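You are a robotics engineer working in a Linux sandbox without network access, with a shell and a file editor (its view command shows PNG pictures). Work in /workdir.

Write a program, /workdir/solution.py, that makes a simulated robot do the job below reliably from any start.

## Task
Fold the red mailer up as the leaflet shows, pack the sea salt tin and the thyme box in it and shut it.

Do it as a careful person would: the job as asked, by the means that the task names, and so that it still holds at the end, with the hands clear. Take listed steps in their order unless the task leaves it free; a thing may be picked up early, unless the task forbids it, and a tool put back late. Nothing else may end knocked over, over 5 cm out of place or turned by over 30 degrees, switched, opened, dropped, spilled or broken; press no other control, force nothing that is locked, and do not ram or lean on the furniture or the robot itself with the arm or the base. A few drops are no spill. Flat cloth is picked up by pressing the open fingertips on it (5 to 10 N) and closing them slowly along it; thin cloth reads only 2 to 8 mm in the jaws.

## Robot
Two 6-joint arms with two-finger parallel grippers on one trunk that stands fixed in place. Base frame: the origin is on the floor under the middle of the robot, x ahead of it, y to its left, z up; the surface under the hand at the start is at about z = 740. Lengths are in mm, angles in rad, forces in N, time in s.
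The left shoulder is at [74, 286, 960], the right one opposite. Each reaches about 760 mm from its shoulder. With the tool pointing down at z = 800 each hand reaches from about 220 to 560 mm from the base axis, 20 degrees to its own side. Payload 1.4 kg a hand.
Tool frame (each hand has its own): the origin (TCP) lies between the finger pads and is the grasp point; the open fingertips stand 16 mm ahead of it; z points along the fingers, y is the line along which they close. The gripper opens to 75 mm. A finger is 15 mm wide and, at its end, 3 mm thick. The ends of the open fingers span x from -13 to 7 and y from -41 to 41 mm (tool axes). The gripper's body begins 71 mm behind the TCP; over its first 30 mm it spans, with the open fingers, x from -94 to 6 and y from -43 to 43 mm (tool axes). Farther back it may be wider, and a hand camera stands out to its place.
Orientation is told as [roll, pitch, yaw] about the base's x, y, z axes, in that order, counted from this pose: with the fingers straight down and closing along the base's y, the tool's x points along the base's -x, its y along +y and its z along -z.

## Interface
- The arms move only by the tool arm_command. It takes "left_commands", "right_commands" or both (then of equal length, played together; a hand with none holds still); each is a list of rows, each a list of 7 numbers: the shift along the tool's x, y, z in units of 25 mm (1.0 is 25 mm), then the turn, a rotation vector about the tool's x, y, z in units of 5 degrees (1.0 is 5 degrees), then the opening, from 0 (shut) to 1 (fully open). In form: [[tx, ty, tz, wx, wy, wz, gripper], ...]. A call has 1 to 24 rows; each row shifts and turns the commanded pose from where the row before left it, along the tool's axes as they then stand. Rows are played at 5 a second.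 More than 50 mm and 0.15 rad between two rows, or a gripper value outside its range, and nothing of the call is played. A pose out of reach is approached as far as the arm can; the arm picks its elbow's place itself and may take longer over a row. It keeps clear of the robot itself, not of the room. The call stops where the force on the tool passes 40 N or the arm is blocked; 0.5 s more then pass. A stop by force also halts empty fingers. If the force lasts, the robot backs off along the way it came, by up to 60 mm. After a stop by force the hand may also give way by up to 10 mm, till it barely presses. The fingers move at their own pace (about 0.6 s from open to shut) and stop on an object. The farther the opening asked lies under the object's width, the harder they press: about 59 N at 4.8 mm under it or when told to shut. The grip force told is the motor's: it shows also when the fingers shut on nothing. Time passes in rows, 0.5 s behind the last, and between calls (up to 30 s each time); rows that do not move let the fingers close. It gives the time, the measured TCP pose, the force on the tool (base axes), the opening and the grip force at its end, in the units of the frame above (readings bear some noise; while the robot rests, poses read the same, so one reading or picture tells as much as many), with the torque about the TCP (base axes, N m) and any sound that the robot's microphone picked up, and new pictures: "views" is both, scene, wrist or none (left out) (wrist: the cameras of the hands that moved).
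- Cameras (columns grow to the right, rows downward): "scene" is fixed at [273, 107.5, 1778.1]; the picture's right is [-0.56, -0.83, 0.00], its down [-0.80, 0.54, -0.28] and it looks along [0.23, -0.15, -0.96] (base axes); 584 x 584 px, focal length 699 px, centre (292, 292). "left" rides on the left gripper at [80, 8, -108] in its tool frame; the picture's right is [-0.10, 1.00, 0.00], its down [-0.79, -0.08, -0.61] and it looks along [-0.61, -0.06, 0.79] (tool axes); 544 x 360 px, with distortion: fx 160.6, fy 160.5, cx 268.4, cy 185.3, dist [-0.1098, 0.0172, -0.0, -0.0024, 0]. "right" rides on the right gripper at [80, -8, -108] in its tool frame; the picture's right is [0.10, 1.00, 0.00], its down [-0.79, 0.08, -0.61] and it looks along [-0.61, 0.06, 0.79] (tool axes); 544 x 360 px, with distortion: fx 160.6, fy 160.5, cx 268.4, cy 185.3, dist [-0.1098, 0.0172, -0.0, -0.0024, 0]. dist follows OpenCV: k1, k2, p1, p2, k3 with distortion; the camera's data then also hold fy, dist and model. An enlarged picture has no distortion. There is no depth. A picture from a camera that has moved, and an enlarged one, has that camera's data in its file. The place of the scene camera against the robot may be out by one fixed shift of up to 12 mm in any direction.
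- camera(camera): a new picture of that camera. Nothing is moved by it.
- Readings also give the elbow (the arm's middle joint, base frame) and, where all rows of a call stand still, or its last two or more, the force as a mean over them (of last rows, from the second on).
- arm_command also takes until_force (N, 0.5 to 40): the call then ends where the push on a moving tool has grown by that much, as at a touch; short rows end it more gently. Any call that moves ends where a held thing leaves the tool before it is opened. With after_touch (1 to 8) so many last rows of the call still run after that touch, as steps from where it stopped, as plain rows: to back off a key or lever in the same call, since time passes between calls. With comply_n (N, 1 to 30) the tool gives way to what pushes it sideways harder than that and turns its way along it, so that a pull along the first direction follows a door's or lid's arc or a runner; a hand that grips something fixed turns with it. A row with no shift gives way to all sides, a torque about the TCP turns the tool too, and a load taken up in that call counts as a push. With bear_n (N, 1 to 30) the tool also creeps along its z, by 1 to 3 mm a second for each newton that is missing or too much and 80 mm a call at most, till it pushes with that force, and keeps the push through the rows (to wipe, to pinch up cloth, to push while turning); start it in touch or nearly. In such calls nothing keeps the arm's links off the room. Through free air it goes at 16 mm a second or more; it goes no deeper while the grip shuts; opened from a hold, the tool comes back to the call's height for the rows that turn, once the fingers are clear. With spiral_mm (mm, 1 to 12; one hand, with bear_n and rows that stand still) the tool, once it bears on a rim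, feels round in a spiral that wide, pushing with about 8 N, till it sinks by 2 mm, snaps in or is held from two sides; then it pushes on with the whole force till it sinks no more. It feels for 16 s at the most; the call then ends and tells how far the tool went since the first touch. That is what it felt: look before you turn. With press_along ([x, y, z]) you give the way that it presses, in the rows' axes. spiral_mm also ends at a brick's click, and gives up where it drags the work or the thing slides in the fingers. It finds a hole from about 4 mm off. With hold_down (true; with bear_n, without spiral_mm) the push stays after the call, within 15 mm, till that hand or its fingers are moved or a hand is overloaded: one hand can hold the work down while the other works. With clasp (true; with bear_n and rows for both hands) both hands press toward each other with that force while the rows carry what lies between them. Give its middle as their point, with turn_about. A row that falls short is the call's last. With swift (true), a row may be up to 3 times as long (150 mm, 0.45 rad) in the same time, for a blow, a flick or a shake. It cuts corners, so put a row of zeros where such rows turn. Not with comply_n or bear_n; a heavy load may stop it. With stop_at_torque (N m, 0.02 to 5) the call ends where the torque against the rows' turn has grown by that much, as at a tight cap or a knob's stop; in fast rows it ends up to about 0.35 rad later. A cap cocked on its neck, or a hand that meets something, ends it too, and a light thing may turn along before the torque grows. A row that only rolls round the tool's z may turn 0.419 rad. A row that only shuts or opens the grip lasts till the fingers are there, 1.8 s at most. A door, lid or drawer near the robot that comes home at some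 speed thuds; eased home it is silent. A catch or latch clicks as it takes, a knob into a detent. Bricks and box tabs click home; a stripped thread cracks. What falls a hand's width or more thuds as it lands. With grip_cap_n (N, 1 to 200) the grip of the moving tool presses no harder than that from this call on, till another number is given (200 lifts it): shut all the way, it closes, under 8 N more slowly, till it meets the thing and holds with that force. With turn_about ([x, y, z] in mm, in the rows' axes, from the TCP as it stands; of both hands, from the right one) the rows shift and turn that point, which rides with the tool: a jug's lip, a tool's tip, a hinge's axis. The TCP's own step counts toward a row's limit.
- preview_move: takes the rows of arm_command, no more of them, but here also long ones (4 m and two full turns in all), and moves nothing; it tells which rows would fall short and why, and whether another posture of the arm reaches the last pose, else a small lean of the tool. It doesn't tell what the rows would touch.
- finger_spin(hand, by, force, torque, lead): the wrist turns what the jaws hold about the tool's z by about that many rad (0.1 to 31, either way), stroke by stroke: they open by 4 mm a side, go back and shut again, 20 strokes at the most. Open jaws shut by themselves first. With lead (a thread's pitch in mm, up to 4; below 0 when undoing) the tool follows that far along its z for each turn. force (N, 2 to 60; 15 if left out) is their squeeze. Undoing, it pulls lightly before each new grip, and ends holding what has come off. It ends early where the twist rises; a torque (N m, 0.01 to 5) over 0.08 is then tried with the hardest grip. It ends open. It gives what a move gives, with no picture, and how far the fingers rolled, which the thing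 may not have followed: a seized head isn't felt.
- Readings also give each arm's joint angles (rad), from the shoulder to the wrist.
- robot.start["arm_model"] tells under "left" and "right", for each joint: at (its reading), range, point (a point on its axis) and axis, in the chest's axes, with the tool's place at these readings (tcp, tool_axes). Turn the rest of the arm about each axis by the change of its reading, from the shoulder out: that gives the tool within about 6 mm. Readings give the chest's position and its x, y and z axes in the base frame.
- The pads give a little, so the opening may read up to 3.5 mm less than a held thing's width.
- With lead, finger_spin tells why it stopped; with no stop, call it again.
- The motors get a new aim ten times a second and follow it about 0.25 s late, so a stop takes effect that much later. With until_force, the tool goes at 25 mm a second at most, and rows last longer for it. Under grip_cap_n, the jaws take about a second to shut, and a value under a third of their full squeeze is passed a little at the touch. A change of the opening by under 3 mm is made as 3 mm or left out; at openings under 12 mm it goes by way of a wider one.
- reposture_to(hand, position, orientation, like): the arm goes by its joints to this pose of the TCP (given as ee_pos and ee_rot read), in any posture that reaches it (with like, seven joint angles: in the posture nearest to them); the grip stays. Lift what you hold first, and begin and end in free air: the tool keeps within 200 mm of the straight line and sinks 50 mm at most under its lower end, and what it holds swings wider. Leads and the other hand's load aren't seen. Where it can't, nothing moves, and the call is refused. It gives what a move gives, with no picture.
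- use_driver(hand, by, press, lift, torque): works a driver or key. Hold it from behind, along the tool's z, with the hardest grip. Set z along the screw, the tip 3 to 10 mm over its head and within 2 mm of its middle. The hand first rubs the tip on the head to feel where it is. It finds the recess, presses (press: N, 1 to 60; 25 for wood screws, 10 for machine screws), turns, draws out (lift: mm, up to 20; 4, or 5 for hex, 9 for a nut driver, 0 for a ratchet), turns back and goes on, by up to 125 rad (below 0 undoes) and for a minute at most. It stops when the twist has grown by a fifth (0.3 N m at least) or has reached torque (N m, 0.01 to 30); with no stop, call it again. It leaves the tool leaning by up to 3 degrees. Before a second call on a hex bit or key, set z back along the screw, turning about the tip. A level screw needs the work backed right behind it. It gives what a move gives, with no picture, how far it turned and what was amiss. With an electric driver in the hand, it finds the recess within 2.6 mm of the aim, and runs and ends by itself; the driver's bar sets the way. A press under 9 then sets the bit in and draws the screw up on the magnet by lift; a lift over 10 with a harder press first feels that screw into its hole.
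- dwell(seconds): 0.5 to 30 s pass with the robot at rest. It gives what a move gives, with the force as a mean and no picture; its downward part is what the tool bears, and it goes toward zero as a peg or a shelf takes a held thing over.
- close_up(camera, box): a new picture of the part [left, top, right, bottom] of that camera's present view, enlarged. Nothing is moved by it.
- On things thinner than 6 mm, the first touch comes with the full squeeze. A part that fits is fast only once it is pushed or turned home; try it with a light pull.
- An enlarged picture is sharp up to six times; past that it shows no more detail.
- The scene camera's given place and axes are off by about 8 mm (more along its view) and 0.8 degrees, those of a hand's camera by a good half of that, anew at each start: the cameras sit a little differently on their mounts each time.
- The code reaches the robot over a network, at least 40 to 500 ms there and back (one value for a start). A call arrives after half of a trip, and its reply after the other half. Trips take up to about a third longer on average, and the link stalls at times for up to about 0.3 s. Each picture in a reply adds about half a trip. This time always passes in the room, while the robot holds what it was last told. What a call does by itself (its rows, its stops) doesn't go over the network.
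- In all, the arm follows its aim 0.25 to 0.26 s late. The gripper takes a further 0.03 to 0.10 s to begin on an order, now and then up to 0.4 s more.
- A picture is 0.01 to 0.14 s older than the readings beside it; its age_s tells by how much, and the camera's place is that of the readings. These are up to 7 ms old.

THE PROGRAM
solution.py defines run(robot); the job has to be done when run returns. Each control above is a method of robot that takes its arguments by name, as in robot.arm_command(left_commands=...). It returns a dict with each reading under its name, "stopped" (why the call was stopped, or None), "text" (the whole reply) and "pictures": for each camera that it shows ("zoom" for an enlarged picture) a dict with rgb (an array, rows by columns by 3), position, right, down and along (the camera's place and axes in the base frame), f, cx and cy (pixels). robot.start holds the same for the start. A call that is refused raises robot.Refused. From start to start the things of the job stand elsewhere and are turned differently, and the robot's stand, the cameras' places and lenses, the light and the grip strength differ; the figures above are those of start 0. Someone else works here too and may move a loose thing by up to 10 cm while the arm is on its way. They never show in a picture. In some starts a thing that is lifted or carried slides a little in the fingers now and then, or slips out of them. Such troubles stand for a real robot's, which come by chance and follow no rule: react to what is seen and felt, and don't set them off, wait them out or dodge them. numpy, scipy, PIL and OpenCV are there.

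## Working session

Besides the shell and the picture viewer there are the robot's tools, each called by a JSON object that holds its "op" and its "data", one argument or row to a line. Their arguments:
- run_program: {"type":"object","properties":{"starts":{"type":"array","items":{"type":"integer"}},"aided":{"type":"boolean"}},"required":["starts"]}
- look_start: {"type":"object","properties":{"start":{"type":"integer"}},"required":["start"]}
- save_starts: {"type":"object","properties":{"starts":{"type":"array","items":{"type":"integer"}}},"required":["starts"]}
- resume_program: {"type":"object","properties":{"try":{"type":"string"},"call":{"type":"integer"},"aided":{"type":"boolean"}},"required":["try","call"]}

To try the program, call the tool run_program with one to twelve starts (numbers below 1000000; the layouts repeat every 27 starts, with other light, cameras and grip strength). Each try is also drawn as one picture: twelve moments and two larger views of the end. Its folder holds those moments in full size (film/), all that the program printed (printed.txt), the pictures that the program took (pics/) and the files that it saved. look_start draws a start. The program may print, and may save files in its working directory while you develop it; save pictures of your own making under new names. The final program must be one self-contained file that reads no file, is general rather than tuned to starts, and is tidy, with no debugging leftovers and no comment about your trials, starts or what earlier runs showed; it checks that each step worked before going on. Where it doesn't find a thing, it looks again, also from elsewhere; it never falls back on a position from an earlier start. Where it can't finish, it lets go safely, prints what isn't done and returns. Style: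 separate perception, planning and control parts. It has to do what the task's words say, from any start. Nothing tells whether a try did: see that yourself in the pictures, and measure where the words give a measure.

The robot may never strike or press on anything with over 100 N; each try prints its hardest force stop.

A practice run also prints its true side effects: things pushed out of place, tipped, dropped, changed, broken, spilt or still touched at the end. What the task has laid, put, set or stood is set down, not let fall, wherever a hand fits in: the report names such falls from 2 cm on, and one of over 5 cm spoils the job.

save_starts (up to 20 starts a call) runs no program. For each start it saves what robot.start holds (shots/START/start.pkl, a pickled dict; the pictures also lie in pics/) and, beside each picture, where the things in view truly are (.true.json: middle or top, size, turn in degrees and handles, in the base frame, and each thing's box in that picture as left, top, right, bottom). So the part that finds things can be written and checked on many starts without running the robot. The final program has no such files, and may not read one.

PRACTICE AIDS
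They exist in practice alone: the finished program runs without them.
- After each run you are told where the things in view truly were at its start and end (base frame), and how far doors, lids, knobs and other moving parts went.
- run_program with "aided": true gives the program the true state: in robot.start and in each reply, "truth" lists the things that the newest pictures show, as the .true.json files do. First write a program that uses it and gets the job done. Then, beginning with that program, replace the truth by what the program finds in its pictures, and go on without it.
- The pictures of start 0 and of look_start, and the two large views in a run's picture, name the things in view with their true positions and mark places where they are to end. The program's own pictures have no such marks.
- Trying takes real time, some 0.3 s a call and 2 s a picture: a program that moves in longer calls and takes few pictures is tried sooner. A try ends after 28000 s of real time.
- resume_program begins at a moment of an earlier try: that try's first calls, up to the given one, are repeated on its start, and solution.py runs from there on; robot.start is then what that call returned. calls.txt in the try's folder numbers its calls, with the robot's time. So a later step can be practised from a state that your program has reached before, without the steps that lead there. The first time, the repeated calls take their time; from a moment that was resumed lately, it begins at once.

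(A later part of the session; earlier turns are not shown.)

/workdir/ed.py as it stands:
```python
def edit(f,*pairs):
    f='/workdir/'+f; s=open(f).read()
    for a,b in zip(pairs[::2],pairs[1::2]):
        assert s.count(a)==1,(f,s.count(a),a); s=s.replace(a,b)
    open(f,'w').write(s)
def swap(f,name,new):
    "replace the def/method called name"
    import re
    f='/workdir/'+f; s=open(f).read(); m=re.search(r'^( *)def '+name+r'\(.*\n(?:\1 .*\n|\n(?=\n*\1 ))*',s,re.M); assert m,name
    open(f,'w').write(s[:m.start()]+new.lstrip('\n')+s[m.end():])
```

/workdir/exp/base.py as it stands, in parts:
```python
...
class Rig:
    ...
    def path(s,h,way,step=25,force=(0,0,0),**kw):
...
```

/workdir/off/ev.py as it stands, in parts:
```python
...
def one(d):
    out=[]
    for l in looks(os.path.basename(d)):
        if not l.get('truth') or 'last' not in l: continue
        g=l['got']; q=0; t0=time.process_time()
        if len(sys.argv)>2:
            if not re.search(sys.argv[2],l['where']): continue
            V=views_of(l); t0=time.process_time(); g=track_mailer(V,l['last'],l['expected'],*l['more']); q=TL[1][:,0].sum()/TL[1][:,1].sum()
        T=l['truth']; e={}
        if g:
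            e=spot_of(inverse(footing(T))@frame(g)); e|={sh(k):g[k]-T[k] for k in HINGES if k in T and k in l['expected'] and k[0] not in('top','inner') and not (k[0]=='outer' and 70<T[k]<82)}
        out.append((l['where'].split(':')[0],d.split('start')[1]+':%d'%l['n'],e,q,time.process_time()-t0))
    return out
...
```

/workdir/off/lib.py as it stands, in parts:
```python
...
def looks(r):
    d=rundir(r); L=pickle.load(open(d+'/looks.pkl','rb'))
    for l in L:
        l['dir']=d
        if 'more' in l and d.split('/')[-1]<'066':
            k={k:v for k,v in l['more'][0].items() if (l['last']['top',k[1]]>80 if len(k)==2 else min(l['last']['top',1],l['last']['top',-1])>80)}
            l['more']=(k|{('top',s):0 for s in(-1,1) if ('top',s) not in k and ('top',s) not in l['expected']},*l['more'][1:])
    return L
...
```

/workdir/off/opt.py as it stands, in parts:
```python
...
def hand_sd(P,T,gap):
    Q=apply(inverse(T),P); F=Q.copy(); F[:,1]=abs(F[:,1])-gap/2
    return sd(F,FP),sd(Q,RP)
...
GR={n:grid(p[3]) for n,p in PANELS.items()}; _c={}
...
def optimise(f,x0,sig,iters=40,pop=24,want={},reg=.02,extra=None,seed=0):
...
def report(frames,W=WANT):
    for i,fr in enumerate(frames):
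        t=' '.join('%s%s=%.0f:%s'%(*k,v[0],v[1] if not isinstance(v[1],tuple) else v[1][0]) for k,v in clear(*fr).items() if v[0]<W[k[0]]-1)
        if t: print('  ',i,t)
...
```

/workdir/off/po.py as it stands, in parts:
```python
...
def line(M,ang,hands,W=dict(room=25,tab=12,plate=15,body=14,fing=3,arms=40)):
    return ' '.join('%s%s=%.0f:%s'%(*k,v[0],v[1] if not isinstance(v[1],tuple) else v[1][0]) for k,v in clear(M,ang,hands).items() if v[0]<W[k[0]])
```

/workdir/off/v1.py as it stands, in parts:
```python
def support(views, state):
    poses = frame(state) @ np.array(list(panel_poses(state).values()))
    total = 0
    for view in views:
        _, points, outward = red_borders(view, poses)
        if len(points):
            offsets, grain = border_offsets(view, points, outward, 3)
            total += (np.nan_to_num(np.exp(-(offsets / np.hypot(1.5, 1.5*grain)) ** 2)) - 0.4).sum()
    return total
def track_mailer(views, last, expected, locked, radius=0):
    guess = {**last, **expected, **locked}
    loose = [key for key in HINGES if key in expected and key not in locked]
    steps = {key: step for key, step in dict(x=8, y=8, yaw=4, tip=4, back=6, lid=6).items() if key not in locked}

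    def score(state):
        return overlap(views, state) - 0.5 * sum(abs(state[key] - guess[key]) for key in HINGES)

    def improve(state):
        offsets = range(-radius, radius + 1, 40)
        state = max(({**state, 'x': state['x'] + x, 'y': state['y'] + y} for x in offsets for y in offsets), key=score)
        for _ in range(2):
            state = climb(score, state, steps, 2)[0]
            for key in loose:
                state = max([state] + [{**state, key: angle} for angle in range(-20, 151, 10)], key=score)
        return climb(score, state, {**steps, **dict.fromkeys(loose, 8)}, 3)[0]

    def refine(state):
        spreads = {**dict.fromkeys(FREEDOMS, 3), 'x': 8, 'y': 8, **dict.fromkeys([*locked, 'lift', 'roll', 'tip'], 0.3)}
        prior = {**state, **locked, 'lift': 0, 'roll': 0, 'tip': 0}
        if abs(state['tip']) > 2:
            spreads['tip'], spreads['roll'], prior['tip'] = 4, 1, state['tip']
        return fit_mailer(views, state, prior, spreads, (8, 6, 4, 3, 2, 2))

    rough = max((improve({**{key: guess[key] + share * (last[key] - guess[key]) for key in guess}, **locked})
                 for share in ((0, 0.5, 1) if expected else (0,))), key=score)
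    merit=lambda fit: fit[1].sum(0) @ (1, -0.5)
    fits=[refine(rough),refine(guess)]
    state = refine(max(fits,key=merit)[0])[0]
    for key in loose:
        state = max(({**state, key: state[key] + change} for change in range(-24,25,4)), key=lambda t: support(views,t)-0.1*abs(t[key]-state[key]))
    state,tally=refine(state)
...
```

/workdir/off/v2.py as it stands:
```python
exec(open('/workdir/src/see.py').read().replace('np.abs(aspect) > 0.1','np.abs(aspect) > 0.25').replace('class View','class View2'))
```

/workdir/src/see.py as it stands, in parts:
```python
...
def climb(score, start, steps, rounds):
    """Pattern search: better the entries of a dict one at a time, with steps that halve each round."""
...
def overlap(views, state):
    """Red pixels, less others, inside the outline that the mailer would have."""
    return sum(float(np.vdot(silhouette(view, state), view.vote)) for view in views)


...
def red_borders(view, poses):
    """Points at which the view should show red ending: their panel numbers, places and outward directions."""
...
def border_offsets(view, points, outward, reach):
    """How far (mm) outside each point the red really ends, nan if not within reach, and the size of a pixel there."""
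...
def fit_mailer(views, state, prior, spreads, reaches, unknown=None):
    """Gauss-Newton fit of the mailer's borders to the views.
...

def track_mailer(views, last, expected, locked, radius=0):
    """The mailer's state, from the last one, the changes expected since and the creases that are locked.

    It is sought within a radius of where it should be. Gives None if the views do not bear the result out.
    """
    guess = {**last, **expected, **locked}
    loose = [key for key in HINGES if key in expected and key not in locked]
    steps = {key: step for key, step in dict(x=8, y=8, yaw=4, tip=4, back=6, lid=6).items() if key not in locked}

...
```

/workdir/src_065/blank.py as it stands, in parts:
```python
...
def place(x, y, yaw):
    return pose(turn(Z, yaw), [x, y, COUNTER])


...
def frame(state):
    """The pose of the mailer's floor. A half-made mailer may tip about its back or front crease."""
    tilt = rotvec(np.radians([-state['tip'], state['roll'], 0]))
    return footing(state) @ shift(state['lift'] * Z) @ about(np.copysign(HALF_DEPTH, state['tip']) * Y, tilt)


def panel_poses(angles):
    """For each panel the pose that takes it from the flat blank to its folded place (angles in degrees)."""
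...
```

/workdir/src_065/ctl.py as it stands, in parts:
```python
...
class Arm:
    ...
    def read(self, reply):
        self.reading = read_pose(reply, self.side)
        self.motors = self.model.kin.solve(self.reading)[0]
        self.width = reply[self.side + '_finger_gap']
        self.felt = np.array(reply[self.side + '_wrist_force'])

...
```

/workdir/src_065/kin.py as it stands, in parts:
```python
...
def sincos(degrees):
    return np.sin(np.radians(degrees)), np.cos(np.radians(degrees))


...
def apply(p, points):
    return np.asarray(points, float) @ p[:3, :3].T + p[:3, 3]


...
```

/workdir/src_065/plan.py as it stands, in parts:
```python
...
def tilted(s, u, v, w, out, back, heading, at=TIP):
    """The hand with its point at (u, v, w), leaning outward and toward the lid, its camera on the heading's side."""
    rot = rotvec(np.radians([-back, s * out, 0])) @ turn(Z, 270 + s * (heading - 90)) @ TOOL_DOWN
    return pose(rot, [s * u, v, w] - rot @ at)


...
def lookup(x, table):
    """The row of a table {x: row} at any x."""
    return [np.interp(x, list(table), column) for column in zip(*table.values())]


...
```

{"op": "resume_program", "data": {
  "try": "066_start33",
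  "call": 322,
  "aided": true
}}

```text
start 33: the program ran to its end; ended at 670 s after 2 calls; force stops 0; side effects: kit box front is still touched; kit box left back ear is still touched; picture: runs/067_start33/film.png
truly, at the start (base frame, mm): red mailer middle [354.0, 18.0, 741.0], turned -96.0 degrees; sea salt tin middle [536.0, 215.0, 749.0], turned 65.0 degrees; red mailer inside top [358.0, 18.0, 743.0], turned -96.0 degrees; thyme box middle [386.0, -290.0, 749.0], turned -130.0 degrees; red mailer right inner wall middle [335.0, -167.0, 741.0], turned to 0.0 degrees (shut 90.0, open 0.0); red mailer right wall top middle [339.0, -134.0, 741.0], turned to 0.0 degrees (shut 90.0, open 0.0); red mailer right outer wall middle [342.0, -100.0, 741.0], turned to -0.0 degrees (shut 90.0, open 0.0); red mailer right back ear middle [424.0, -98.0, 741.0], turned to 0.0 degrees (shut 90.0, open 0.0); red mailer right front ear middle [262.0, -81.0, 741.0], turned to -0.0 degrees (shut 90.0, open 0.0); bamboo tray middle [450.0, 530.0, 750.0], turned -90.0 degrees; red mailer right lid wing middle [508.0, -97.0, 741.0], turned to 0.0 degrees (shut 90.0, open 0.0); red mailer back wall middle [436.0, 10.0, 741.0], turned to -0.0 degrees (shut 90.0, open 0.0); red mailer front wall middle [271.0, 26.0, 741.0], turned to -0.0 degrees (shut 90.0, open 0.0); red mailer lid middle [517.0, 2.0, 741.0], turned to -0.0 degrees (shut 90.0, open 0.0); red mailer tuck flap middle [595.0, -6.0, 741.0], turned to -0.0 degrees (shut 90.0, open 0.0); red mailer left back ear middle [446.0, 117.0, 741.0], turned to 0.0 degrees (shut 90.0, open 0.0)
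truly, at the end (base frame, mm): red mailer middle [403.0, -3.0, 742.0], turned -90.0 degrees; sea salt tin middle [558.0, 234.0, 749.0], turned -7.0 degrees; red mailer inside top [407.0, -3.0, 744.0], turned -90.0 degrees; thyme box middle [418.0, -355.0, 749.0], turned 171.0 degrees; red mailer left back ear middle [450.0, 104.0, 772.0], turned to 15.2 degrees (shut 90.0, open 0.0); red mailer left outer wall middle [404.0, 116.0, 743.0], turned to 0.4 degrees (shut 90.0, open 0.0); red mailer left wall top middle [404.0, 150.0, 743.0], turned to -0.5 degrees (shut 90.0, open 0.0); red mailer right wall top middle [402.0, -88.0, 803.0], turned to 93.7 degrees (shut 90.0, open 0.0); red mailer right inner wall middle [402.0, -84.0, 773.0], turned to 85.6 degrees (shut 90.0, open 0.0); red mailer front wall middle [350.0, -2.0, 772.0], turned to 89.3 degrees (shut 90.0, open 0.0); red mailer right outer wall middle [402.0, -91.0, 773.0], turned to 89.6 degrees (shut 90.0, open 0.0); red mailer left inner wall middle [404.0, 182.0, 752.0], turned to 17.6 degrees (shut 90.0, open 0.0); red mailer left front ear middle [347.0, 105.0, 770.0], turned to -9.5 degrees (shut 90.0, open 0.0); red mailer left lid wing middle [456.0, 96.0, 855.0], turned to -0.8 degrees (shut 90.0, open 0.0); red mailer right back ear middle [432.0, -88.0, 772.0], turned to 89.4 degrees (shut 90.0, open 0.0); red mailer back wall middle [456.0, -3.0, 774.0], turned to 88.7 degrees (shut 90.0, open 0.0)
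truly, parts that move: red mailer right inner wall turns from 90 (shut) to 0 (open) degrees: 0 at the start, 0 to 111.6 on the way, 85.6 at the end; red mailer right wall top turns from 90 (shut) to 0 (open) degrees: 0 at the start, -0.2 to 97.4 on the way, 93.7 at the end; red mailer right outer wall turns from 90 (shut) to 0 (open) degrees: -0 at the start, -0.1 to 90.3 on the way, 89.6 at the end; red mailer right back ear turns from 90 (shut) to 0 (open) degrees: 0 at the start, -22.5 to 160.4 on the way, 89.4 at the end; red mailer right front ear turns from 90 (shut) to 0 (open) degrees: -0 at the start, -22.1 to 154.8 on the way, 89.5 at the end; red mailer right lid wing turns from 90 (shut) to 0 (open) degrees: 0 at the start, -0.1 to 10.6 on the way, 1.4 at the end; red mailer back wall turns from 90 (shut) to 0 (open) degrees: -0 at the start, -0 to 144.4 on the way, 88.7 at the end; red mailer front wall turns from 90 (shut) to 0 (open) degrees: -0 at the start, -0 to 146 on the way, 89.3 at the end
[('left back ear', 15.5), ('left outer wall', 0.4), ('left wall top', -0.5), ('left inner wall', 17.6), ('left front ear', -9.5), ('left lid wing', -0.8), ('right back ear', 89.4)]
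[('left back ear', 15.3), ('left outer wall', 0.4), ('left wall top', -0.5), ('left inner wall', 17.6), ('left front ear', -9.5), ('left lid wing', -0.8), ('right back ear', 89.4)]
```

```bash
cd /workdir && ls runs/067_start33/pics | tail -4; python3 -c "
import cv2,glob,numpy as np
f=sorted(glob.glob('runs/067_start33/pics/*.png'),key=lambda f:int(f.split('/')[-1].split('_')[0]))[-2:]
cv2.imwrite('pics/m.png',np.hstack([cv2.resize(cv2.imread(x),(600,600)) for x in f]))"
```

```text
370_zoom.json
370_zoom.png
371_zoom.json
371_zoom.png
```

View /workdir/pics/m.png

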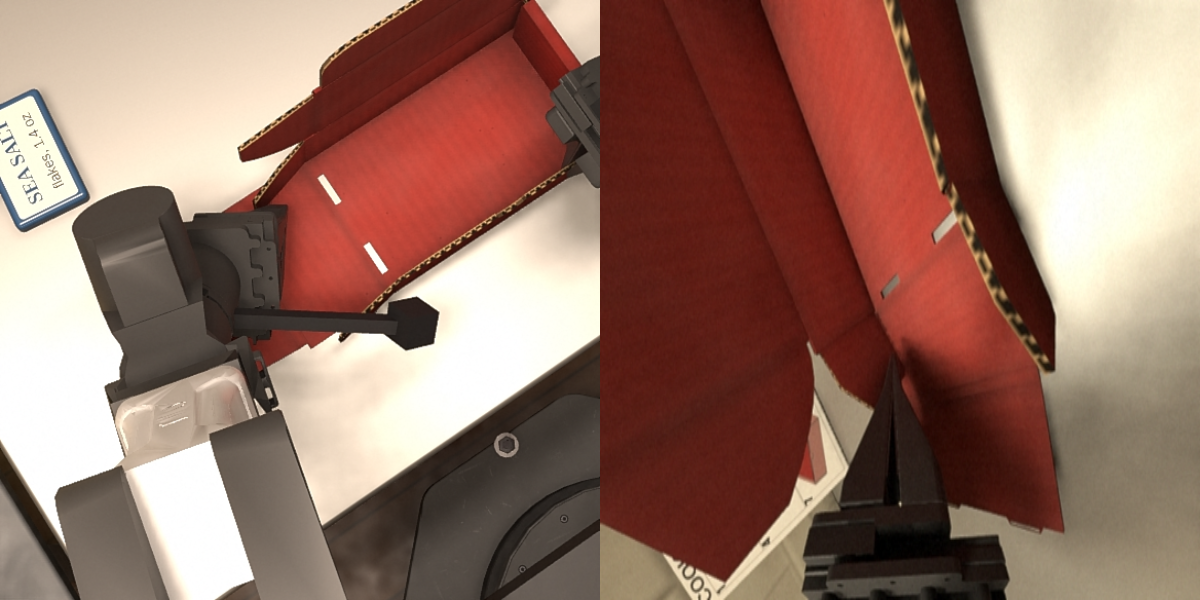

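{"op": "resume_program", "data": {
  "try": "066_start33",
  "call": 320,
  "aided": true
}}

```text
start 33: the program ran to its end; ended at 665 s after 2 calls; force stops 0; side effects: kit box front is still touched; picture: runs/068_start33/film.png
truly, at the start (base frame, mm): red mailer middle [354.0, 18.0, 741.0], turned -96.0 degrees; sea salt tin middle [536.0, 215.0, 749.0], turned 65.0 degrees; red mailer inside top [358.0, 18.0, 743.0], turned -96.0 degrees; thyme box middle [386.0, -290.0, 749.0], turned -130.0 degrees; red mailer right inner wall middle [335.0, -167.0, 741.0], turned to 0.0 degrees (shut 90.0, open 0.0); red mailer right wall top middle [339.0, -134.0, 741.0], turned to 0.0 degrees (shut 90.0, open 0.0); red mailer right outer wall middle [342.0, -100.0, 741.0], turned to -0.0 degrees (shut 90.0, open 0.0); red mailer right back ear middle [424.0, -98.0, 741.0], turned to 0.0 degrees (shut 90.0, open 0.0); red mailer right front ear middle [262.0, -81.0, 741.0], turned to -0.0 degrees (shut 90.0, open 0.0); bamboo tray middle [450.0, 530.0, 750.0], turned -90.0 degrees; red mailer right lid wing middle [508.0, -97.0, 741.0], turned to 0.0 degrees (shut 90.0, open 0.0); red mailer back wall middle [436.0, 10.0, 741.0], turned to -0.0 degrees (shut 90.0, open 0.0); red mailer front wall middle [271.0, 26.0, 741.0], turned to -0.0 degrees (shut 90.0, open 0.0); red mailer lid middle [517.0, 2.0, 741.0], turned to -0.0 degrees (shut 90.0, open 0.0); red mailer tuck flap middle [595.0, -6.0, 741.0], turned to -0.0 degrees (shut 90.0, open 0.0); red mailer left back ear middle [446.0, 117.0, 741.0], turned to 0.0 degrees (shut 90.0, open 0.0)
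truly, at the end (base frame, mm): red mailer middle [403.0, -3.0, 742.0], turned -90.0 degrees; sea salt tin middle [558.0, 234.0, 749.0], turned -7.0 degrees; red mailer inside top [407.0, -3.0, 744.0], turned -90.0 degrees; thyme box middle [418.0, -355.0, 749.0], turned 171.0 degrees; red mailer left back ear middle [461.0, 105.0, 772.0], turned to -9.6 degrees (shut 90.0, open 0.0); red mailer right wall top middle [402.0, -88.0, 803.0], turned to 93.7 degrees (shut 90.0, open 0.0); red mailer right inner wall middle [402.0, -84.0, 773.0], turned to 85.6 degrees (shut 90.0, open 0.0); red mailer front wall middle [350.0, -2.0, 772.0], turned to 89.3 degrees (shut 90.0, open 0.0); red mailer right outer wall middle [402.0, -91.0, 773.0], turned to 89.5 degrees (shut 90.0, open 0.0); red mailer left outer wall middle [404.0, 116.0, 743.0], turned to 0.4 degrees (shut 90.0, open 0.0); red mailer right back ear middle [433.0, -88.0, 773.0], turned to 89.4 degrees (shut 90.0, open 0.0); red mailer left lid wing middle [458.0, 96.0, 855.0], turned to -0.8 degrees (shut 90.0, open 0.0); red mailer left wall top middle [404.0, 150.0, 743.0], turned to -0.5 degrees (shut 90.0, open 0.0); red mailer left inner wall middle [404.0, 182.0, 752.0], turned to 17.6 degrees (shut 90.0, open 0.0); red mailer back wall middle [456.0, -3.0, 774.0], turned to 88.1 degrees (shut 90.0, open 0.0); red mailer right lid wing middle [456.0, -102.0, 855.0], turned to 1.4 degrees (shut 90.0, open 0.0)
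truly, parts that move: red mailer right inner wall turns from 90 (shut) to 0 (open) degrees: 0 at the start, 0 to 111.6 on the way, 85.6 at the end; red mailer right wall top turns from 90 (shut) to 0 (open) degrees: 0 at the start, -0.2 to 97.4 on the way, 93.7 at the end; red mailer right outer wall turns from 90 (shut) to 0 (open) degrees: -0 at the start, -0.1 to 90.3 on the way, 89.5 at the end; red mailer right back ear turns from 90 (shut) to 0 (open) degrees: 0 at the start, -22.5 to 160.4 on the way, 89.4 at the end; red mailer right front ear turns from 90 (shut) to 0 (open) degrees: -0 at the start, -22.1 to 154.8 on the way, 89.5 at the end; red mailer right lid wing turns from 90 (shut) to 0 (open) degrees: 0 at the start, -0.1 to 10.6 on the way, 1.4 at the end; red mailer back wall turns from 90 (shut) to 0 (open) degrees: -0 at the start, -0 to 144.4 on the way, 88.1 at the end; red mailer front wall turns from 90 (shut) to 0 (open) degrees: -0 at the start, -0 to 146 on the way, 89.3 at the end
[('left back ear', -9.6), ('left outer wall', 0.4), ('right back ear', 89.4), ('left wall top', -0.5), ('left lid wing', -0.8), ('left inner wall', 17.6), ('back wall', 88.1)]
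[('left back ear', -9.6), ('left outer wall', 0.4), ('right back ear', 89.4), ('left lid wing', -0.8), ('left wall top', -0.5), ('left inner wall', 17.6), ('back wall', 88.1)]
```

```bash
cd /workdir && python3 -c "
import cv2,glob,numpy as np
f=sorted(glob.glob('runs/068_start33/pics/*.png'),key=lambda f:int(f.split('/')[-1].split('_')[0]))[-2:]
cv2.imwrite('pics/m.png',np.hstack([cv2.resize(cv2.imread(x),(600,600)) for x in f]))"; grep -h "fold_ear" runs/065_start*/log.txt | grep LOOK | sed 's/.* t[-0-9]* //' | cut -c1-90 | head -32
```

```text
e-1.1,0.1,-0.1 T0 bk=76(76) Ri=16(20) Rbe=93(91)
e-1.1,1.0,-0.2 T0 Ri=16(20) Rfe=96(94)
e-0.3,0.9,-0.3 T0 ft=101(89) Lbe=93(93)
e-0.9,1.0,-0.3 T0 ft=101(89) Li=15(19) Lfe=92(92)
e-0.2,1.2,0.1 T0 bk=77(75) Rbe=92(91)
e-0.4,0.1,0.1 T0 Rfe=94(94)
e-0.5,1.1,-0.3 T0 Lbe=99(96)
e-0.3,0.7,0.6 T0 Lfe=91(89)
e-0.4,0.3,-0.0 T0 bk=75(75) Rbe=94(94)
e-0.1,0.3,-0.0 T0 Ri=16(20) Rfe=90(91)
e1.1,0.7,0.4 T1 ft=100(90) Li=15(20) Lbe=97(95)
e0.8,0.9,0.2 T1 ft=99(90) Li=13(20) Lfe=91(90)
e-0.1,0.6,0.0 T0 bk=75(73) Rbe=96(94)
e-0.0,0.5,-0.1 T0 Rfe=93(92)
e-0.7,1.5,0.7 T0 Lbe=103(100)
e-0.0,1.5,0.7 T0 Lfe=92(90)
e-2.0,-0.6,-0.7 T0 bk=79(77) Rbe=91(90)
e-1.5,-0.7,0.3 T0 Rfe=90(90)
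e-2.1,0.9,0.2 T0 Rt=94(80) Ri=86(99) Lbe=99(97)
e-1.7,0.7,0.1 T0 Rt=94(80) Ri=86(99) Lfe=90(91)
e-0.2,1.0,0.4 T0 bk=77(75) Rbe=95(94)
e-0.3,2.0,0.3 T0 Rfe=91(90)
e-0.3,1.4,0.9 T0 Lbe=96(95)
e-0.5,1.4,0.5 T0 Lfe=91(89)
e-1.9,0.6,-0.7 T0 bk=86(76) Li=15(20) Ri=16(22) Lfe=-14(-10) Rbe=94(92)
e-1.0,0.2,-0.4 T0 bk=78(76) Ri=17(22) Rfe=89(89)
e-0.2,-0.8,-0.3 T0 ft=101(89) Lbe=96(95)
e-0.4,-0.8,0.4 T0 ft=100(90) Li=15(20) Lfe=91(91)
e-1.4,-0.5,-0.7 T0 bk=76(74) Rbe=97(96)
e-1.5,-0.1,-0.6 T0 Rfe=91(92)
e-1.8,-1.6,-0.5 T0 ft=100(89) Lbe=98(97)
e-0.6,-2.5,-0.9 T0 ft=100(89) Lfe=89(90)
```

View /workdir/pics/m.png

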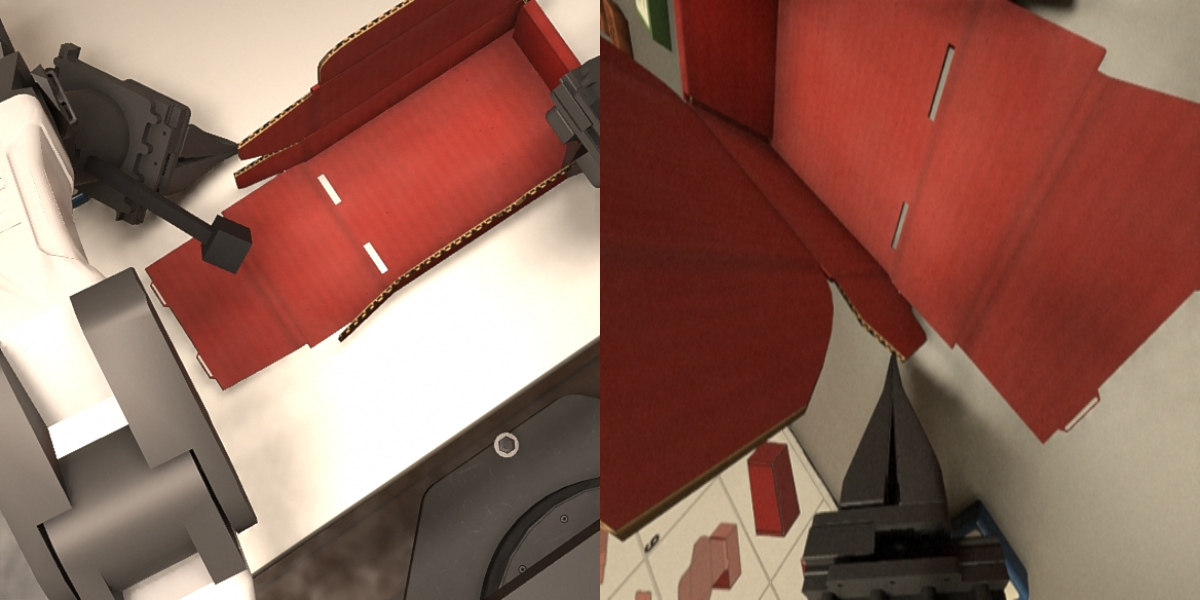

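```bash
cd /workdir; for d in runs/065_start*; do awk '/STEP 13/{f=1} /STEP 14/{f=0} f' $d/log.txt | grep "fold_ear" | grep -v LOOK | head -9 | sed 's/.* l m//; s/ g.*F/ F/' | tr '\n' '|'; echo; done; cat off/po.py; cat off/lib.py; cat runs/067_start33/pics/371_zoom.json | head -c 600
```

```text
1,-3,-2 F0,-2,3|1,-1,-2 F-1,0,3|1,-10,-6 F-2,6,-5|0,-5,-5 F0,5,-4|3,-4,-1 F-1,2,5|0,-1,-1 F-1,1,6|-1,2,-1 F-3,0,-6|5,0,1 F-5,-5,4|-1,0,-1 F-4,-4,4|
0,-4,-2 F-1,-12,3|1,1,-1 F-2,-9,2|1,-10,-4 F-2,6,-6|-2,-3,-4 F-2,5,-4|2,-1,1 F-2,1,6|0,1,0 F-3,1,-6|2,-1,0 F-6,-5,4|-1,-1,-1 F-6,-5,3|[275 571]    fold_ear:6|
1,-1,1 F-2,-14,4|2,-11,-3 F-1,6,-4|1,-1,0 F-2,6,-4|2,-2,1 F-2,2,3|0,0,1 F-2,1,3|2,2,1 F-3,-1,-5|9,-1,3 F-5,-5,3|0,-1,0 F-3,-6,3|-3,-2,-3 F-5,-6,3|
0,-1,0 F-2,-11,3|0,-11,-4 F0,7,-4|-3,-5,-4 F-3,1,-6|0,-1,1 F-2,2,4|-1,2,2 F-5,-3,2|5,-1,2 F-5,-6,3|-2,-1,0 F-6,-6,3|-5,-1,-2 F-6,-6,3|-2,0,-1 F-7,-6,4|
1,-5,-3 F0,-11,3|1,0,-4 F-1,-1,-4|1,2,0 F0,9,-5|2,-10,-3 F-2,6,-4|-1,-3,-2 F-2,5,-2|3,-1,1 F-1,2,5|1,2,2 F-3,-1,-6|6,0,1 F-5,-5,4|1,0,-1 F-3,-7,3|
3,-4,-1 F-2,-10,3|1,1,0 F0,-11,4|2,-15,-7 F-1,6,-5|-1,-3,-3 F-1,0,-5|4,-3,0 F-1,1,5|0,0,-1 F1,0,5|2,1,1 F-3,-1,-6|9,-1,3 F-5,-4,3|0,0,0 F-3,-5,3|
-1,-2,-2 F0,-9,2|1,-9,-2 F-1,6,-4|-2,-2,-2 F-3,5,-3|2,-1,2 F-1,1,4|0,1,1 F-2,1,4|0,2,2 F-2,-1,-6|0,1,1 F-2,-1,-6|5,-2,1 F-5,-4,3|-1,-2,-1 F-5,-6,4|
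1,-1,0 F-1,1,3|1,-9,-4 F-2,4,-5|-1,-4,-3 F-2,-1,-3|2,-2,-1 F-1,1,5|1,-1,-1 F-2,2,4|0,2,0 F-2,0,-6|8,-1,3 F-5,-6,3|-1,0,-1 F-3,-6,4|-5,-3,-3 F-5,-6,5|
exec(open('/workdir/off/opt.py').read())
for _f in 'arm see see2 plan'.split(): exec(compile(open(f'/workdir/src/{_f}.py').read(),_f,'exec'))
def line(M,ang,hands,W=dict(room=25,tab=12,plate=15,body=14,fing=3,arms=40)):
    return ' '.join('%s%s=%.0f:%s'%(*k,v[0],v[1] if not isinstance(v[1],tuple) else v[1][0]) for k,v in clear(M,ang,hands).items() if v[0]<W[k[0]])
import pickle,sys,time,os
os.environ['OMP_NUM_THREADS']=os.environ['OPENBLAS_NUM_THREADS']='1'
for _f in 'kin blank arm see see2 plan ctl'.split():
    if os.path.exists(f'/workdir/src/{_f}.py'): exec(compile(open(f'/workdir/src/{_f}.py').read(),_f,'exec'))
np.set_printoptions(precision=2,suppress=True,linewidth=200)
def overlay(v,state,text=''):
    im=v.lens['rgb'][...,::-1].copy(); im[v.clear<.5]=im[v.clear<.5]*.6+[70,30,0]
    if state:
        poses=frame(state)@np.array(list(panel_poses(state).values())); k,P,o=red_borders(v,poses)
        if len(P):
            for p,d in zip(v.pixels(P),border_offsets(v,P,o,2)[0]): cv2.circle(im,tuple((p*8).round().astype(int).tolist()),10,(0,255,0) if abs(d)<1.5 else (255,0,255),-1,cv2.LINE_AA,3)
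    cv2.putText(im,text,(3,20),0,.7,(0,255,255),2); return im
def sheet(ims,cols,size=400,f='/workdir/pics/m.png'):
    out=[]
    for im in ims:
        k=size/max(im.shape[:2]); im=cv2.resize(im,None,fx=k,fy=k,interpolation=cv2.INTER_AREA); out.append(im)
    h=max(i.shape[0] for i in out); out=[np.pad(i,((0,h-i.shape[0]),(0,size-i.shape[1]),(0,0))) for i in out]
    while len(out)%cols: out.append(out[0]*0)
    cv2.imwrite(f,np.vstack([np.hstack(out[i:i+cols]) for i in range(0,len(out),cols)]))
def undump(w):
    v=View(w['name'],{**w['lens'],'rgb':cv2.imdecode(w['jpg'],1)},lambda p=w['pose']:(p,None),[]); v.clear=cv2.imdecode(w['clear'],0).astype('f')
    v.vote=cv2.resize(np.where(v.red>RED,1,-v.clear).astype('f'),None,fx=1/3,fy=1/3,interpolation=cv2.INTER_AREA); return v
def load58(n):
    d=pickle.load(open(f'/workdir/runs/058_start{n}/data.pkl','rb')); d['V']=[undump(w) for w in d['V']]; d['W']=[undump(w) for w in d['W']]; return d
import glob
def rundir(r): return sorted(glob.glob('/workdir/runs/'+(r if '_' in str(r) else '*_start%s'%r)))[-1]
def looks(r):
    d=rundir(r); L=pickle.load(open(d+'/looks.pkl','rb'))
    for l in L:
        l['dir']=d
        if 'more' in l and d.split('/')[-1]<'066':
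            k={k:v for k,v in l['more'][0].items() if (l['last']['top',k[1]]>80 if len(k)==2 else min(l['last']['top',1],l['last']['top',-1])>80)}
            l['more']=(k|{('top',s):0 for s in(-1,1) if ('top',s) not in k and ('top',s) not in l['expected']},*l['more'][1:])
    return L
def views_of(l):
    calls=[int(x.split()[0]) for x in open(l['dir']+'/calls.txt') if 'close_up' in x or 'camera' in x]; files=sorted(glob.glob(l['dir']+'/pics/*.png'),key=lambda f:int(f.split('/')[-1].split('_')[0])); F=dict(zip(calls[::-1],files[::-1]))
    return [undump({**w,'jpg':cv2.imencode('.bmp',cv2.imread(F[w['lens']['call']])[...,::-1])[1]}) for w in l['views']]
def wire(v,st,im,col=(255,255,0)):
    for p in footprint({**FLAT,**st}): cv2.polylines(im,[(v.pixels(p)*8).round().clip(-3e4,3e4).astype('i4')],True,col,1,cv2.LINE_AA,3)
    return im
{"position": [329.1, 97.0, 854.0], "right": [-0.6095, 0.5159, -0.6019], "down": [0.2176, 0.839, 0.4987], "along": [0.7623, 0.173, -0.6237], "f": 159.2, "cx": 267.3, "cy": 223.7, "age_s": 0.1}
```

```bash
cd /workdir && for d in runs/065_start{1,2,3,4}; do for st in 9 10 14; do awk "/STEP $st /{f=1} /STEP $((st+1)) /{f=0} f" $d/log.txt | grep "fold_ear" | grep -v LOOK | head -8 | sed 's/.* [lr] m//; s/ g.*F.*//' | tr '\n' '|'; echo " $st"; done; done; cat off/opt.py | cut -c1-220; ls off
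```

```text
-2,-3,0|2,1,-3|2,-1,-2|-1,-14,-6|1,-1,-1|-2,-4,1|1,-1,0|1,0,1| 9
39,-4,10|1,-1,2|1,0,2|3,4,1|0,-3,0|-3,2,2|-2,0,1|0,-4,0| 10
-40,-3,7|0,0,-1|0,2,-1|-2,5,-1|0,0,-1|1,0,1|1,-4,-1|-1,-3,-2| 14
1,0,3|-2,-10,-3|0,-3,-2|-2,-2,0|0,0,0|-5,1,2|0,0,0|4,0,0| 9
27,-2,5|2,-3,-2|0,3,1|0,0,0|0,1,1|3,2,0|1,-3,0|-1,0,1| 10
-44,-1,7|-1,-2,0|-2,0,0|-3,3,-1|0,-3,0|2,2,3|0,-3,-1|-1,-5,-1| 14
-2,-1,1|0,-7,-1|-1,0,1|-4,3,4|-2,1,3|1,3,2|0,2,1|-5,0,4| 9
36,-1,10|-1,0,1|-3,0,0|-1,3,0|-1,-2,0|-3,-1,2|-2,-2,2|-1,-4,0| 10
-39,-2,10|-1,-1,0|0,1,0|-1,2,1|1,2,2|0,-1,1|0,-2,-1|-5,-3,-2| 14
0,0,2|0,-10,-4|2,-1,-2|0,-1,-1|2,4,1|0,1,0|-6,-1,2|3,-1,-1| 9
38,0,10|2,-1,0|-1,-2,0|1,5,1|-1,-2,-1|-3,1,2|-1,-2,1|1,-3,-2| 10
-37,-1,9|1,1,0|0,1,-2|0,3,-2|1,-2,-2|3,-2,0|1,-3,-1|1,-4,-2| 14
"pose optimiser. frames: (M, angles, {s:(T in mailer frame,gap,skip)})"
exec(open('/workdir/off/chk.py').read())
from scipy.spatial import ConvexHull
from scipy.spatial.distance import cdist
def planes(P):
    E=ConvexHull(P).equations; return E[np.unique(E.round(3),axis=0,return_index=True)[1]]
def fpiece(zs): return np.array([(x,y,z) for z in zs for x in(np.interp(-z,[-16,0,25,40,48],[-4,-16,-45,-65,-92]),6) for y in(0,np.interp(16-z,[0,35,60,70],[2.5,9,24,26]))])
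FP=[planes(fpiece(z)) for z in((16,-20),(-20,-40),(-40,-48,-70))]
RP=[planes(box((-98,-52,-76),(8,52,-51),200)),planes(box((-94,-43,-101),(6,43,-71),200)),planes(BODY[-104:]),planes(box((0,-12,-135),(60,12,-120),200)),planes(box((60,-26,-138),(104,26,-96),200))]
def sd(P,Es): return np.min([(P@E[:,:3].T+E[:,3]).max(1) for E in Es],0)
def hand_sd(P,T,gap):
    Q=apply(inverse(T),P); F=Q.copy(); F[:,1]=abs(F[:,1])-gap/2
    return sd(F,FP),sd(Q,RP)
def grid(poly):
    g=[(u,v) for u in np.arange(poly[:,0].min()+5,poly[:,0].max(),14) for v in np.arange(poly[:,1].min()+5,poly[:,1].max(),14) if cv2.pointPolygonTest(poly.astype('f4'),(u,v),False)>0]
    g+=[p for a,b in zip(poly,np.roll(poly,-1,0)) for p in np.linspace(a,b,int(np.linalg.norm(b-a)/8)+1,endpoint=False)]
    return np.c_[g,np.full(len(g),1.5)]
GR={n:grid(p[3]) for n,p in PANELS.items()}; _c={}
def cardpts(ang):
    k=str(ang)
    if k not in _c: ps=panel_poses(ang); _c[k]=np.vstack([apply(ps[n],GR[n]) for n in GR])
    return _c[k]
NM=[n for n in GR for _ in GR[n]]; NI=np.array([list(GR).index(n) for n in NM])
COARSE=np.vstack([fpiece((16,-20,-48)),fpiece((16,-20,-48))*[1,-1,1],box((-94,-43,-101),(6,43,-71),28),BODY[-104::3],box((60,-26,-138),(104,26,-96),40)])
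WANT=dict(room=45,tab=20,plate=28,body=18,fing=7,arms=65)
def clear(M,ang,hands):
    P=cardpts(ang); out={}; S={}
    for s,(T,gap,skip) in hands.items():
        h='left' if s<0 else 'right'; c='LR'[s>0]; f,b=hand_sd(P,T,gap); f[np.isin(NI,[list(GR).index(n) for n in ['floor',*skip] if n!='tip'])]=99
        if 'tip' in skip: f=f+np.maximum(0,12-.3*np.maximum(0,np.linalg.norm(P-apply(T,[0,0,16]),axis=1)-15))
        S[s],q,room=arm_spheres(h,M@T); rg=K[h].range
        out['room',c]=(room*100,np.minimum(q-rg[:,0],rg[:,1]-q).argmin()+1); out['fing',c]=(f.min(),NM[f.argmin()]); out['body',c]=(b.min(),NM[b.argmin()])
        W=apply(M@T,COARSE[24:]); A=np.vstack([np.c_[W,np.zeros(len(W))],S[s][12:]])
        out['tab',c]=((A[:,2]-A[:,3]).min()-740,'')
        out['plate',c]=(plate_dist(h,M@T,gap,S[s]),'')
    if len(hands)==2:
        d=(cdist(S[-1][:,:3],S[1][:,:3])-S[-1][:,3:]-S[1][:,3]).min()
        for s in S:
            A=np.vstack([np.c_[apply(M@hands[s][0],COARSE),np.zeros(len(COARSE))],S[s][12:]])
            d=min(d,(np.minimum(*hand_sd(A[:,:3],M@hands[-s][0],hands[-s][1]))-A[:,3]).min())
        out['arms','']=(d,'')
    return out
def optimise(f,x0,sig,iters=40,pop=24,want={},reg=.02,extra=None,seed=0):
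    W={**WANT,**want}; x0=np.array(x0,float); sig=np.array(sig,float)*np.ones(len(x0)); rng=np.random.default_rng(seed)
    def cost(x): return sum((max(0,W[k[0]]-v[0])/max(12,W[k[0]]*.6))**2 for fr in f(x) for k,v in clear(*fr).items())+reg*(((x-x0)/sig)**2).mean()+(extra(x) if extra else 0)
    m=np.zeros(len(x0)); C=np.eye(len(x0)); best=(cost(x0),x0); w=np.log(pop/3+.5)-np.log(np.arange(1,pop//3+1)); w/=w.sum()
    for it in range(iters):
        D=rng.multivariate_normal(m,C,pop); c=np.array([cost(x0+d*sig) for d in D]); o=c.argsort()[:len(w)]
        if c[o[0]]<best[0]: best=(c[o[0]],x0+D[o[0]]*sig)
        E=D[o]-m; C=.8*C+.2*(E.T*w)@E; m=w@D[o]
    x=best[1].round(); print('cost %.2f'%best[0],x.astype(int).tolist()); report(f(x),W); return x
def report(frames,W=WANT):
    for i,fr in enumerate(frames):
        t=' '.join('%s%s=%.0f:%s'%(*k,v[0],v[1] if not isinstance(v[1],tuple) else v[1][0]) for k,v in clear(*fr).items() if v[0]<W[k[0]]-1)
        if t: print('  ',i,t)
def show(frames,eyes=((-500,-150,350),(-1,0,500))):
    ims=[draw(M,ang,[('left' if s<0 else 'right',M@T,g) for s,(T,g,_) in hands.items()],e,size=360,span=430) for M,ang,hands in frames for e in eyes]; sheet(ims,'/workdir/pics/m.png',min(4,len(ims)))
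def tilted(tip,du,dv,heading,at=(0,0,16)):
    R=rotvec(np.radians([-dv,du,0]))@turn(Z,heading+180)@TOOL_DOWN
    return pose(R,np.array(tip,float)-R@np.array(at,float))
def mir(s,tip,du,dv,heading,at=(0,0,16)):
    return tilted((s*tip[0],tip[1],tip[2]),s*du,dv,90+s*(heading-90),(at[0],s*at[1],at[2]))
chk.py
crops.py
dry.py
dry2.py
ev.py
fr.py
fr2.py
fr3.py
lib.py
opt.py
ortho.py
pc.py
plate.pkl
po.py
show.py
t1.py
t10.py
t11.py
t12.py
t13.py
t14.py
t15.py
t16.py
t17.py
t18.py
t19.py
t2.py
t3.py
t4.py
t5.py
t6.py
t7.py
t8.py
t9.py
things.py
v1.py
v2.py
```

```bash
cd /workdir && cat > off/t20.py <<'E'
exec(open('/workdir/off/po.py').read())
for s,bk in ((1,78),(-1,88)):
  for r in (35,28):
    print('s',s,'r',r)
    for a in (-20,-5,10,25,40,55,70,85):
        sn,c=sincos(a); p=85+r*c+5*sn,55-r*sn+5*c,16
        T=tilted(s,*p,*lookup(a,EAR_HAND['back_ear']))
        ang={'front':89,'back':bk,('inner',s):20,('front_ear',s):-10}
        # ear angle at first contact
        for e in range(150,-40,-2):
            ps=panel_poses({**ang,('back_ear',s):e}); P=apply(ps['back_ear',s],GR['back_ear',s]); f,b=hand_sd(P,T,0)
            if min(f.min(),b.min())<1.5: break
        q=GR['back_ear',s][f.argmin()]
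        print('  ',a,'ear',e,'at r%d h%d'%(abs(q[0])-85,q[1]-52.5),line(place(400,0,-90),{**ang,('back_ear',s):e},{s:(T,0,[('back_ear',s)])},dict(room=25,tab=12,plate=15,body=14,fing=8,arms=40)))
E
python3 off/t20.py
```

```text
s 1 r 35
   -20 ear -4 at r47 h35 bodyR=12:wing
   -5 ear 6 at r47 h35 bodyR=12:wing
   10 ear 18 at r47 h28 bodyR=12:inner
   25 ear 34 at r47 h22 bodyR=6:wing
   40 ear 48 at r47 h35 bodyR=9:inner
   55 ear 62 at r47 h22 bodyR=13:inner
   70 ear 72 at r47 h14 bodyR=12:front_ear
   85 ear 86 at r47 h14 fingR=7:outer bodyR=11:front_ear
s 1 r 28
   -20 ear 2 at r47 h42 bodyR=7:wing
   -5 ear 10 at r47 h36 bodyR=8:wing
   10 ear 20 at r47 h35 bodyR=8:inner
   25 ear 36 at r47 h28 bodyR=1:wing
   40 ear 50 at r47 h42 bodyR=9:inner
   55 ear 64 at r47 h35 bodyR=13:inner
   70 ear 74 at r47 h22 bodyR=14:front_ear
   85 ear 88 at r33 h8 fingR=7:outer bodyR=14:wing
s -1 r 35
   -20 ear -12 at r47 h35 
   -5 ear -2 at r47 h35 bodyL=13:inner
   10 ear 10 at r47 h35 bodyL=12:inner
   25 ear 30 at r47 h28 bodyL=1:wing
   40 ear 44 at r47 h28 bodyL=9:inner
   55 ear 60 at r47 h35 bodyL=13:inner
   70 ear 72 at r47 h28 bodyL=12:front_ear
   85 ear 84 at r42 h22 fingL=7:outer bodyL=6:wing
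s -1 r 28
   -20 ear -8 at r47 h42 
   -5 ear 2 at r47 h42 
   10 ear 12 at r42 h36 bodyL=8:inner
   25 ear 30 at r47 h35 bodyL=-2:wing
   40 ear 46 at r47 h35 bodyL=4:wing
   55 ear 60 at r47 h42 bodyL=11:wing
   70 ear 72 at r47 h35 bodyL=10:wing
   85 ear 82 at r47 h35 fingL=7:outer bodyL=1:wing
```

```bash
cd /workdir && cat > off/t21.py <<'E'
import os,sys; os.environ['OMP_NUM_THREADS']=os.environ['OPENBLAS_NUM_THREADS']='1'
exec(open('/workdir/off/po.py').read())
KN=[-20,10,30,50,72,100,135]
x0=np.array([lookup(a,EAR_HAND['back_ear']) for a in KN[:-1]]).ravel()
def tab(x): return dict(zip(KN,[*x.reshape(-1,3),(8,-46,-90)]))
def f(x):
    fr=[]
    for s,bk in ((1,82),(-1,89)):
        for a in (-30,-15,0,10,20,30,40,50,60,72,85,100,115):
            r=np.interp(a,[40,100],[30,35]); sn,c=sincos(a); p=85+r*c+5*sn,55-r*sn+5*c,16
            fr.append((place(400,0,-90),{'front':89,'back':bk,('inner',s):21,('front_ear',s):-10,('back_ear',s):a+10},{s:(tilted(s,*p,*lookup(a,tab(x))),0,[('back_ear',s),('outer',s)])}))
    return fr
W=dict(room=22,tab=12,plate=15,body=13,fing=7)
report(f(x0),{**W,'arms':0})
optimise(f,x0,[6,8,10]*6,iters=45,pop=24,want=W,seed=int(sys.argv[1]),extra=lambda x:2e-3*((np.diff(np.array(list(tab(x).values())),axis=0)**2).sum(1)/np.diff(KN)).sum())
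E
(python3 off/t21.py 0 > /tmp/a0 & python3 off/t21.py 1 > /tmp/a1; wait); cat /tmp/a0; grep -A30 cost /tmp/a1
```

```text
   2 bodyR=11:inner
   3 bodyR=9:inner
   4 bodyR=-0:wing
   5 bodyR=3:wing
   6 bodyR=9:inner
   7 bodyR=9:inner
   10 bodyR=11:wing
   12 bodyR=11:front_ear
   15 bodyL=11:inner
   16 bodyL=9:inner
   17 bodyL=8:wing
   18 bodyL=-5:wing
   19 bodyL=3:wing
   20 bodyL=9:inner
   21 bodyL=11:wing
   23 bodyL=3:wing
   24 bodyL=6:wing
   25 bodyL=7:lid
cost 2.06 [36, 6, -110, 31, 2, -140, 27, -11, -168, 16, -49, -132, 24, -42, -133, 30, -46, -116]
   4 bodyR=10:wing
   5 bodyR=10:inner
   6 bodyR=10:inner
   7 bodyR=11:top
   11 bodyR=11:outer
   12 bodyR=10:front_ear
   16 bodyL=12:wing
   18 bodyL=10:inner
   19 bodyL=4:wing
   20 bodyL=11:top
   23 bodyL=11:wing
   24 bodyL=5:wing
   25 bodyL=8:wing
cost 1.99 [40, 5, -109, 31, 1, -139, 29, -5, -161, 18, -48, -140, 22, -45, -133, 26, -46, -111]
   3 bodyR=12:wing
   4 bodyR=11:wing
   5 bodyR=11:wing
   6 bodyR=10:inner
   7 bodyR=11:inner
   12 bodyR=11:front_ear
   18 bodyL=12:inner
   19 bodyL=2:wing
   20 bodyL=11:inner
   23 bodyL=10:wing
   24 bodyL=7:wing
   25 bodyL=8:wing
```

```bash
cd /workdir && cat off/v2.py | head -20; python3 - <<'E'
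from ed import *
swap('src/see.py','track_mailer','''
def support(views, state):
    """Points of the mailer's border that the views bear out, less a part of those that they do not."""
    poses = frame(state) @ np.array(list(panel_poses(state).values()))
    total = 0
    for view in views:
        _, points, outward = red_borders(view, poses)
        if len(points):
            offsets, grain = border_offsets(view, points, outward, 3)
            total += (np.nan_to_num(np.exp(-(offsets / np.hypot(1.5, 1.5 * grain)) ** 2)) - 0.2).sum()
    return total


def refine_mailer(views, state, locked):
    """The best fit near a state, and how many points of its border were found and sought."""
    spreads = {**dict.fromkeys(FREEDOMS, 3), 'x': 8, 'y': 8, **dict.fromkeys([*locked, 'lift', 'roll', 'tip'], 0.3)}
    prior = {**state, **locked, 'lift': 0, 'roll': 0, 'tip': 0}
    if abs(state['tip']) > 2:
        spreads['tip'], spreads['roll'], prior['tip'] = 4, 1, state['tip']
    state, tally = fit_mailer(views, state, prior, spreads, (8, 6, 4, 3, 2, 2))
    return state, *tally.sum(0)


def track_mailer(views, last, expected, locked, radius=0):
    """The mailer's state, from the last one, the changes expected since and the creases that are locked.

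    It is sought within a radius of where it should be. Gives None if the views do not bear the result out.
    """
    guess = {**last, **expected, **locked}
    loose = [key for key in HINGES if key in expected and key not in locked]
    steps = {key: step for key, step in dict(x=8, y=8, yaw=4, tip=4, back=6, lid=6).items() if key not in locked}

    def score(state):
        return overlap(views, state) - 0.5 * sum(abs(state[key] - guess[key]) for key in HINGES)

    def improve(state):
        offsets = range(-radius, radius + 1, 40)
        state = max(({**state, 'x': state['x'] + x, 'y': state['y'] + y} for x in offsets for y in offsets), key=score)
        for _ in range(2):
            state = climb(score, state, steps, 2)[0]
            for key in loose:
                state = max([state] + [{**state, key: angle} for angle in range(-20, 151, 10)], key=score)
        return climb(score, state, {**steps, **dict.fromkeys(loose, 8)}, 3)[0]

    rough = max((improve({**{key: guess[key] + share * (last[key] - guess[key]) for key in guess}, **locked})
                 for share in ((0, 0.5, 1) if expected else (0,))), key=score)
    state = max((refine_mailer(views, start, locked) for start in (rough, guess)), key=lambda fit: 2 * fit[1] - fit[2])[0]
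    state = refine_mailer(views, state, locked)[0]
    for key in loose:
        low, high = min(last[key] - 8, state[key] - 24), max(last[key] + 8, state[key] + 24)
        options = [state] + [{**state, key: angle} for angle in np.arange(low, high, 4)]
        state = max(options, key=lambda option: support(views, option) - min(3, abs(option[key] - state[key]) / 5))
    state, found, sought = refine_mailer(views, state, locked)
    return state if found > max(60, 0.65 * sought) else None
''')
s=open('/workdir/off/ev.py').read()
s=s.replace("for l in looks(os.path.basename(d)):\n        if not l.get('truth') or 'last' not in l: continue","L=[l for l in looks(os.path.basename(d)) if l.get('truth') and 'last' in l]\n    if os.environ.get('NEG'): L=[{**a,'last':a['got'],'expected':{k:v for k,v in b['expected'].items() if k in HINGES},'where':b['where']} for a,b in zip(L,L[1:]) if a['got'] and b['expected']]\n    for l in L:")
open('/workdir/off/ev.py','w').write(s)
E
time python3 off/ev.py '065*' '.'
```

```text
exec(open('/workdir/src/see.py').read().replace('np.abs(aspect) > 0.1','np.abs(aspect) > 0.25').replace('class View','class View2'))
bring_blank 28 pos 0.8/2.3 hinge 0.0/0 q0.98/0.92 t0.8
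complete 16 pos 1.3/4.7 hinge 1.1/2 q0.89/0.76 t0.9 3:568(y5)
flip 76 pos 0.9/2.7 hinge 0.7/1 q0.97/0.91 t1.0
raise_front 16 pos 1.1/2.4 hinge 0.5/1 q0.95/0.90 t1.2
raise_back 50 pos 1.6/2.9 hinge 1.2/6 q0.86/0.70 t1.6 1:217(ld5) 1:221(ld5) 1:225(ld6) 3:174(ld6)
hold_front 70 pos 1.3/2.6 hinge 0.6/10 q0.89/0.77 t0.8 16:277(ft10)
fold_ear 32 pos 1.3/2.4 hinge 1.7/6 q0.89/0.68 t1.7 16:310(Lfe6)
lift_side 16 pos 1.3/2.3 hinge 0.4/1 q0.88/0.76 t1.4
roll_side 16 pos 2.0/4.2 hinge 3.5/20 q0.88/0.70 t4.3 1:401(y4 Lfe-8 Lbe-9) 14:245(Rbe-10) 14:331(Lfe-6 Lbe-5) 16:254(Rfe-9 Rbe-11) 16:342(Lfe-10) 2:301(Rbe-10) 2:390(Lfe20 Lbe-9) 22:315(Rfe-10 Rbe-10) 22:401(Lbe-9)
pack 44 pos 1.4/3.6 hinge 0.0/0 q0.89/0.79 t0.6
hold_tuck 14 pos 1.4/1.9 hinge 0.0/0 q0.88/0.83 t0.6
fold_tuck 7 pos 1.2/2.0 hinge 1.4/3 q0.84/0.78 t1.9
fold_wing 31 pos 1.5/5.6 hinge 0.7/4 q0.87/0.80 t1.4 3:502(y6)
shut 29 pos 1.6/4.3 hinge 7.7/22 q0.87/0.78 t0.8 1:642(ld-7 tk21) 14:794(ld-7) 16:573(ld-7 tk22) 21:615(ld5 tk9) 3:538(y4) 3:542(y4) 3:602(ld-7 tk21)
steer_tuck 12 pos 1.9/3.2 hinge 2.2/23 q0.84/0.70 t2.0 1:634(tk23)
ALL 1.31 10 0.902
real	4m57.214s
user	9m27.984s
sys	0m1.226s
```

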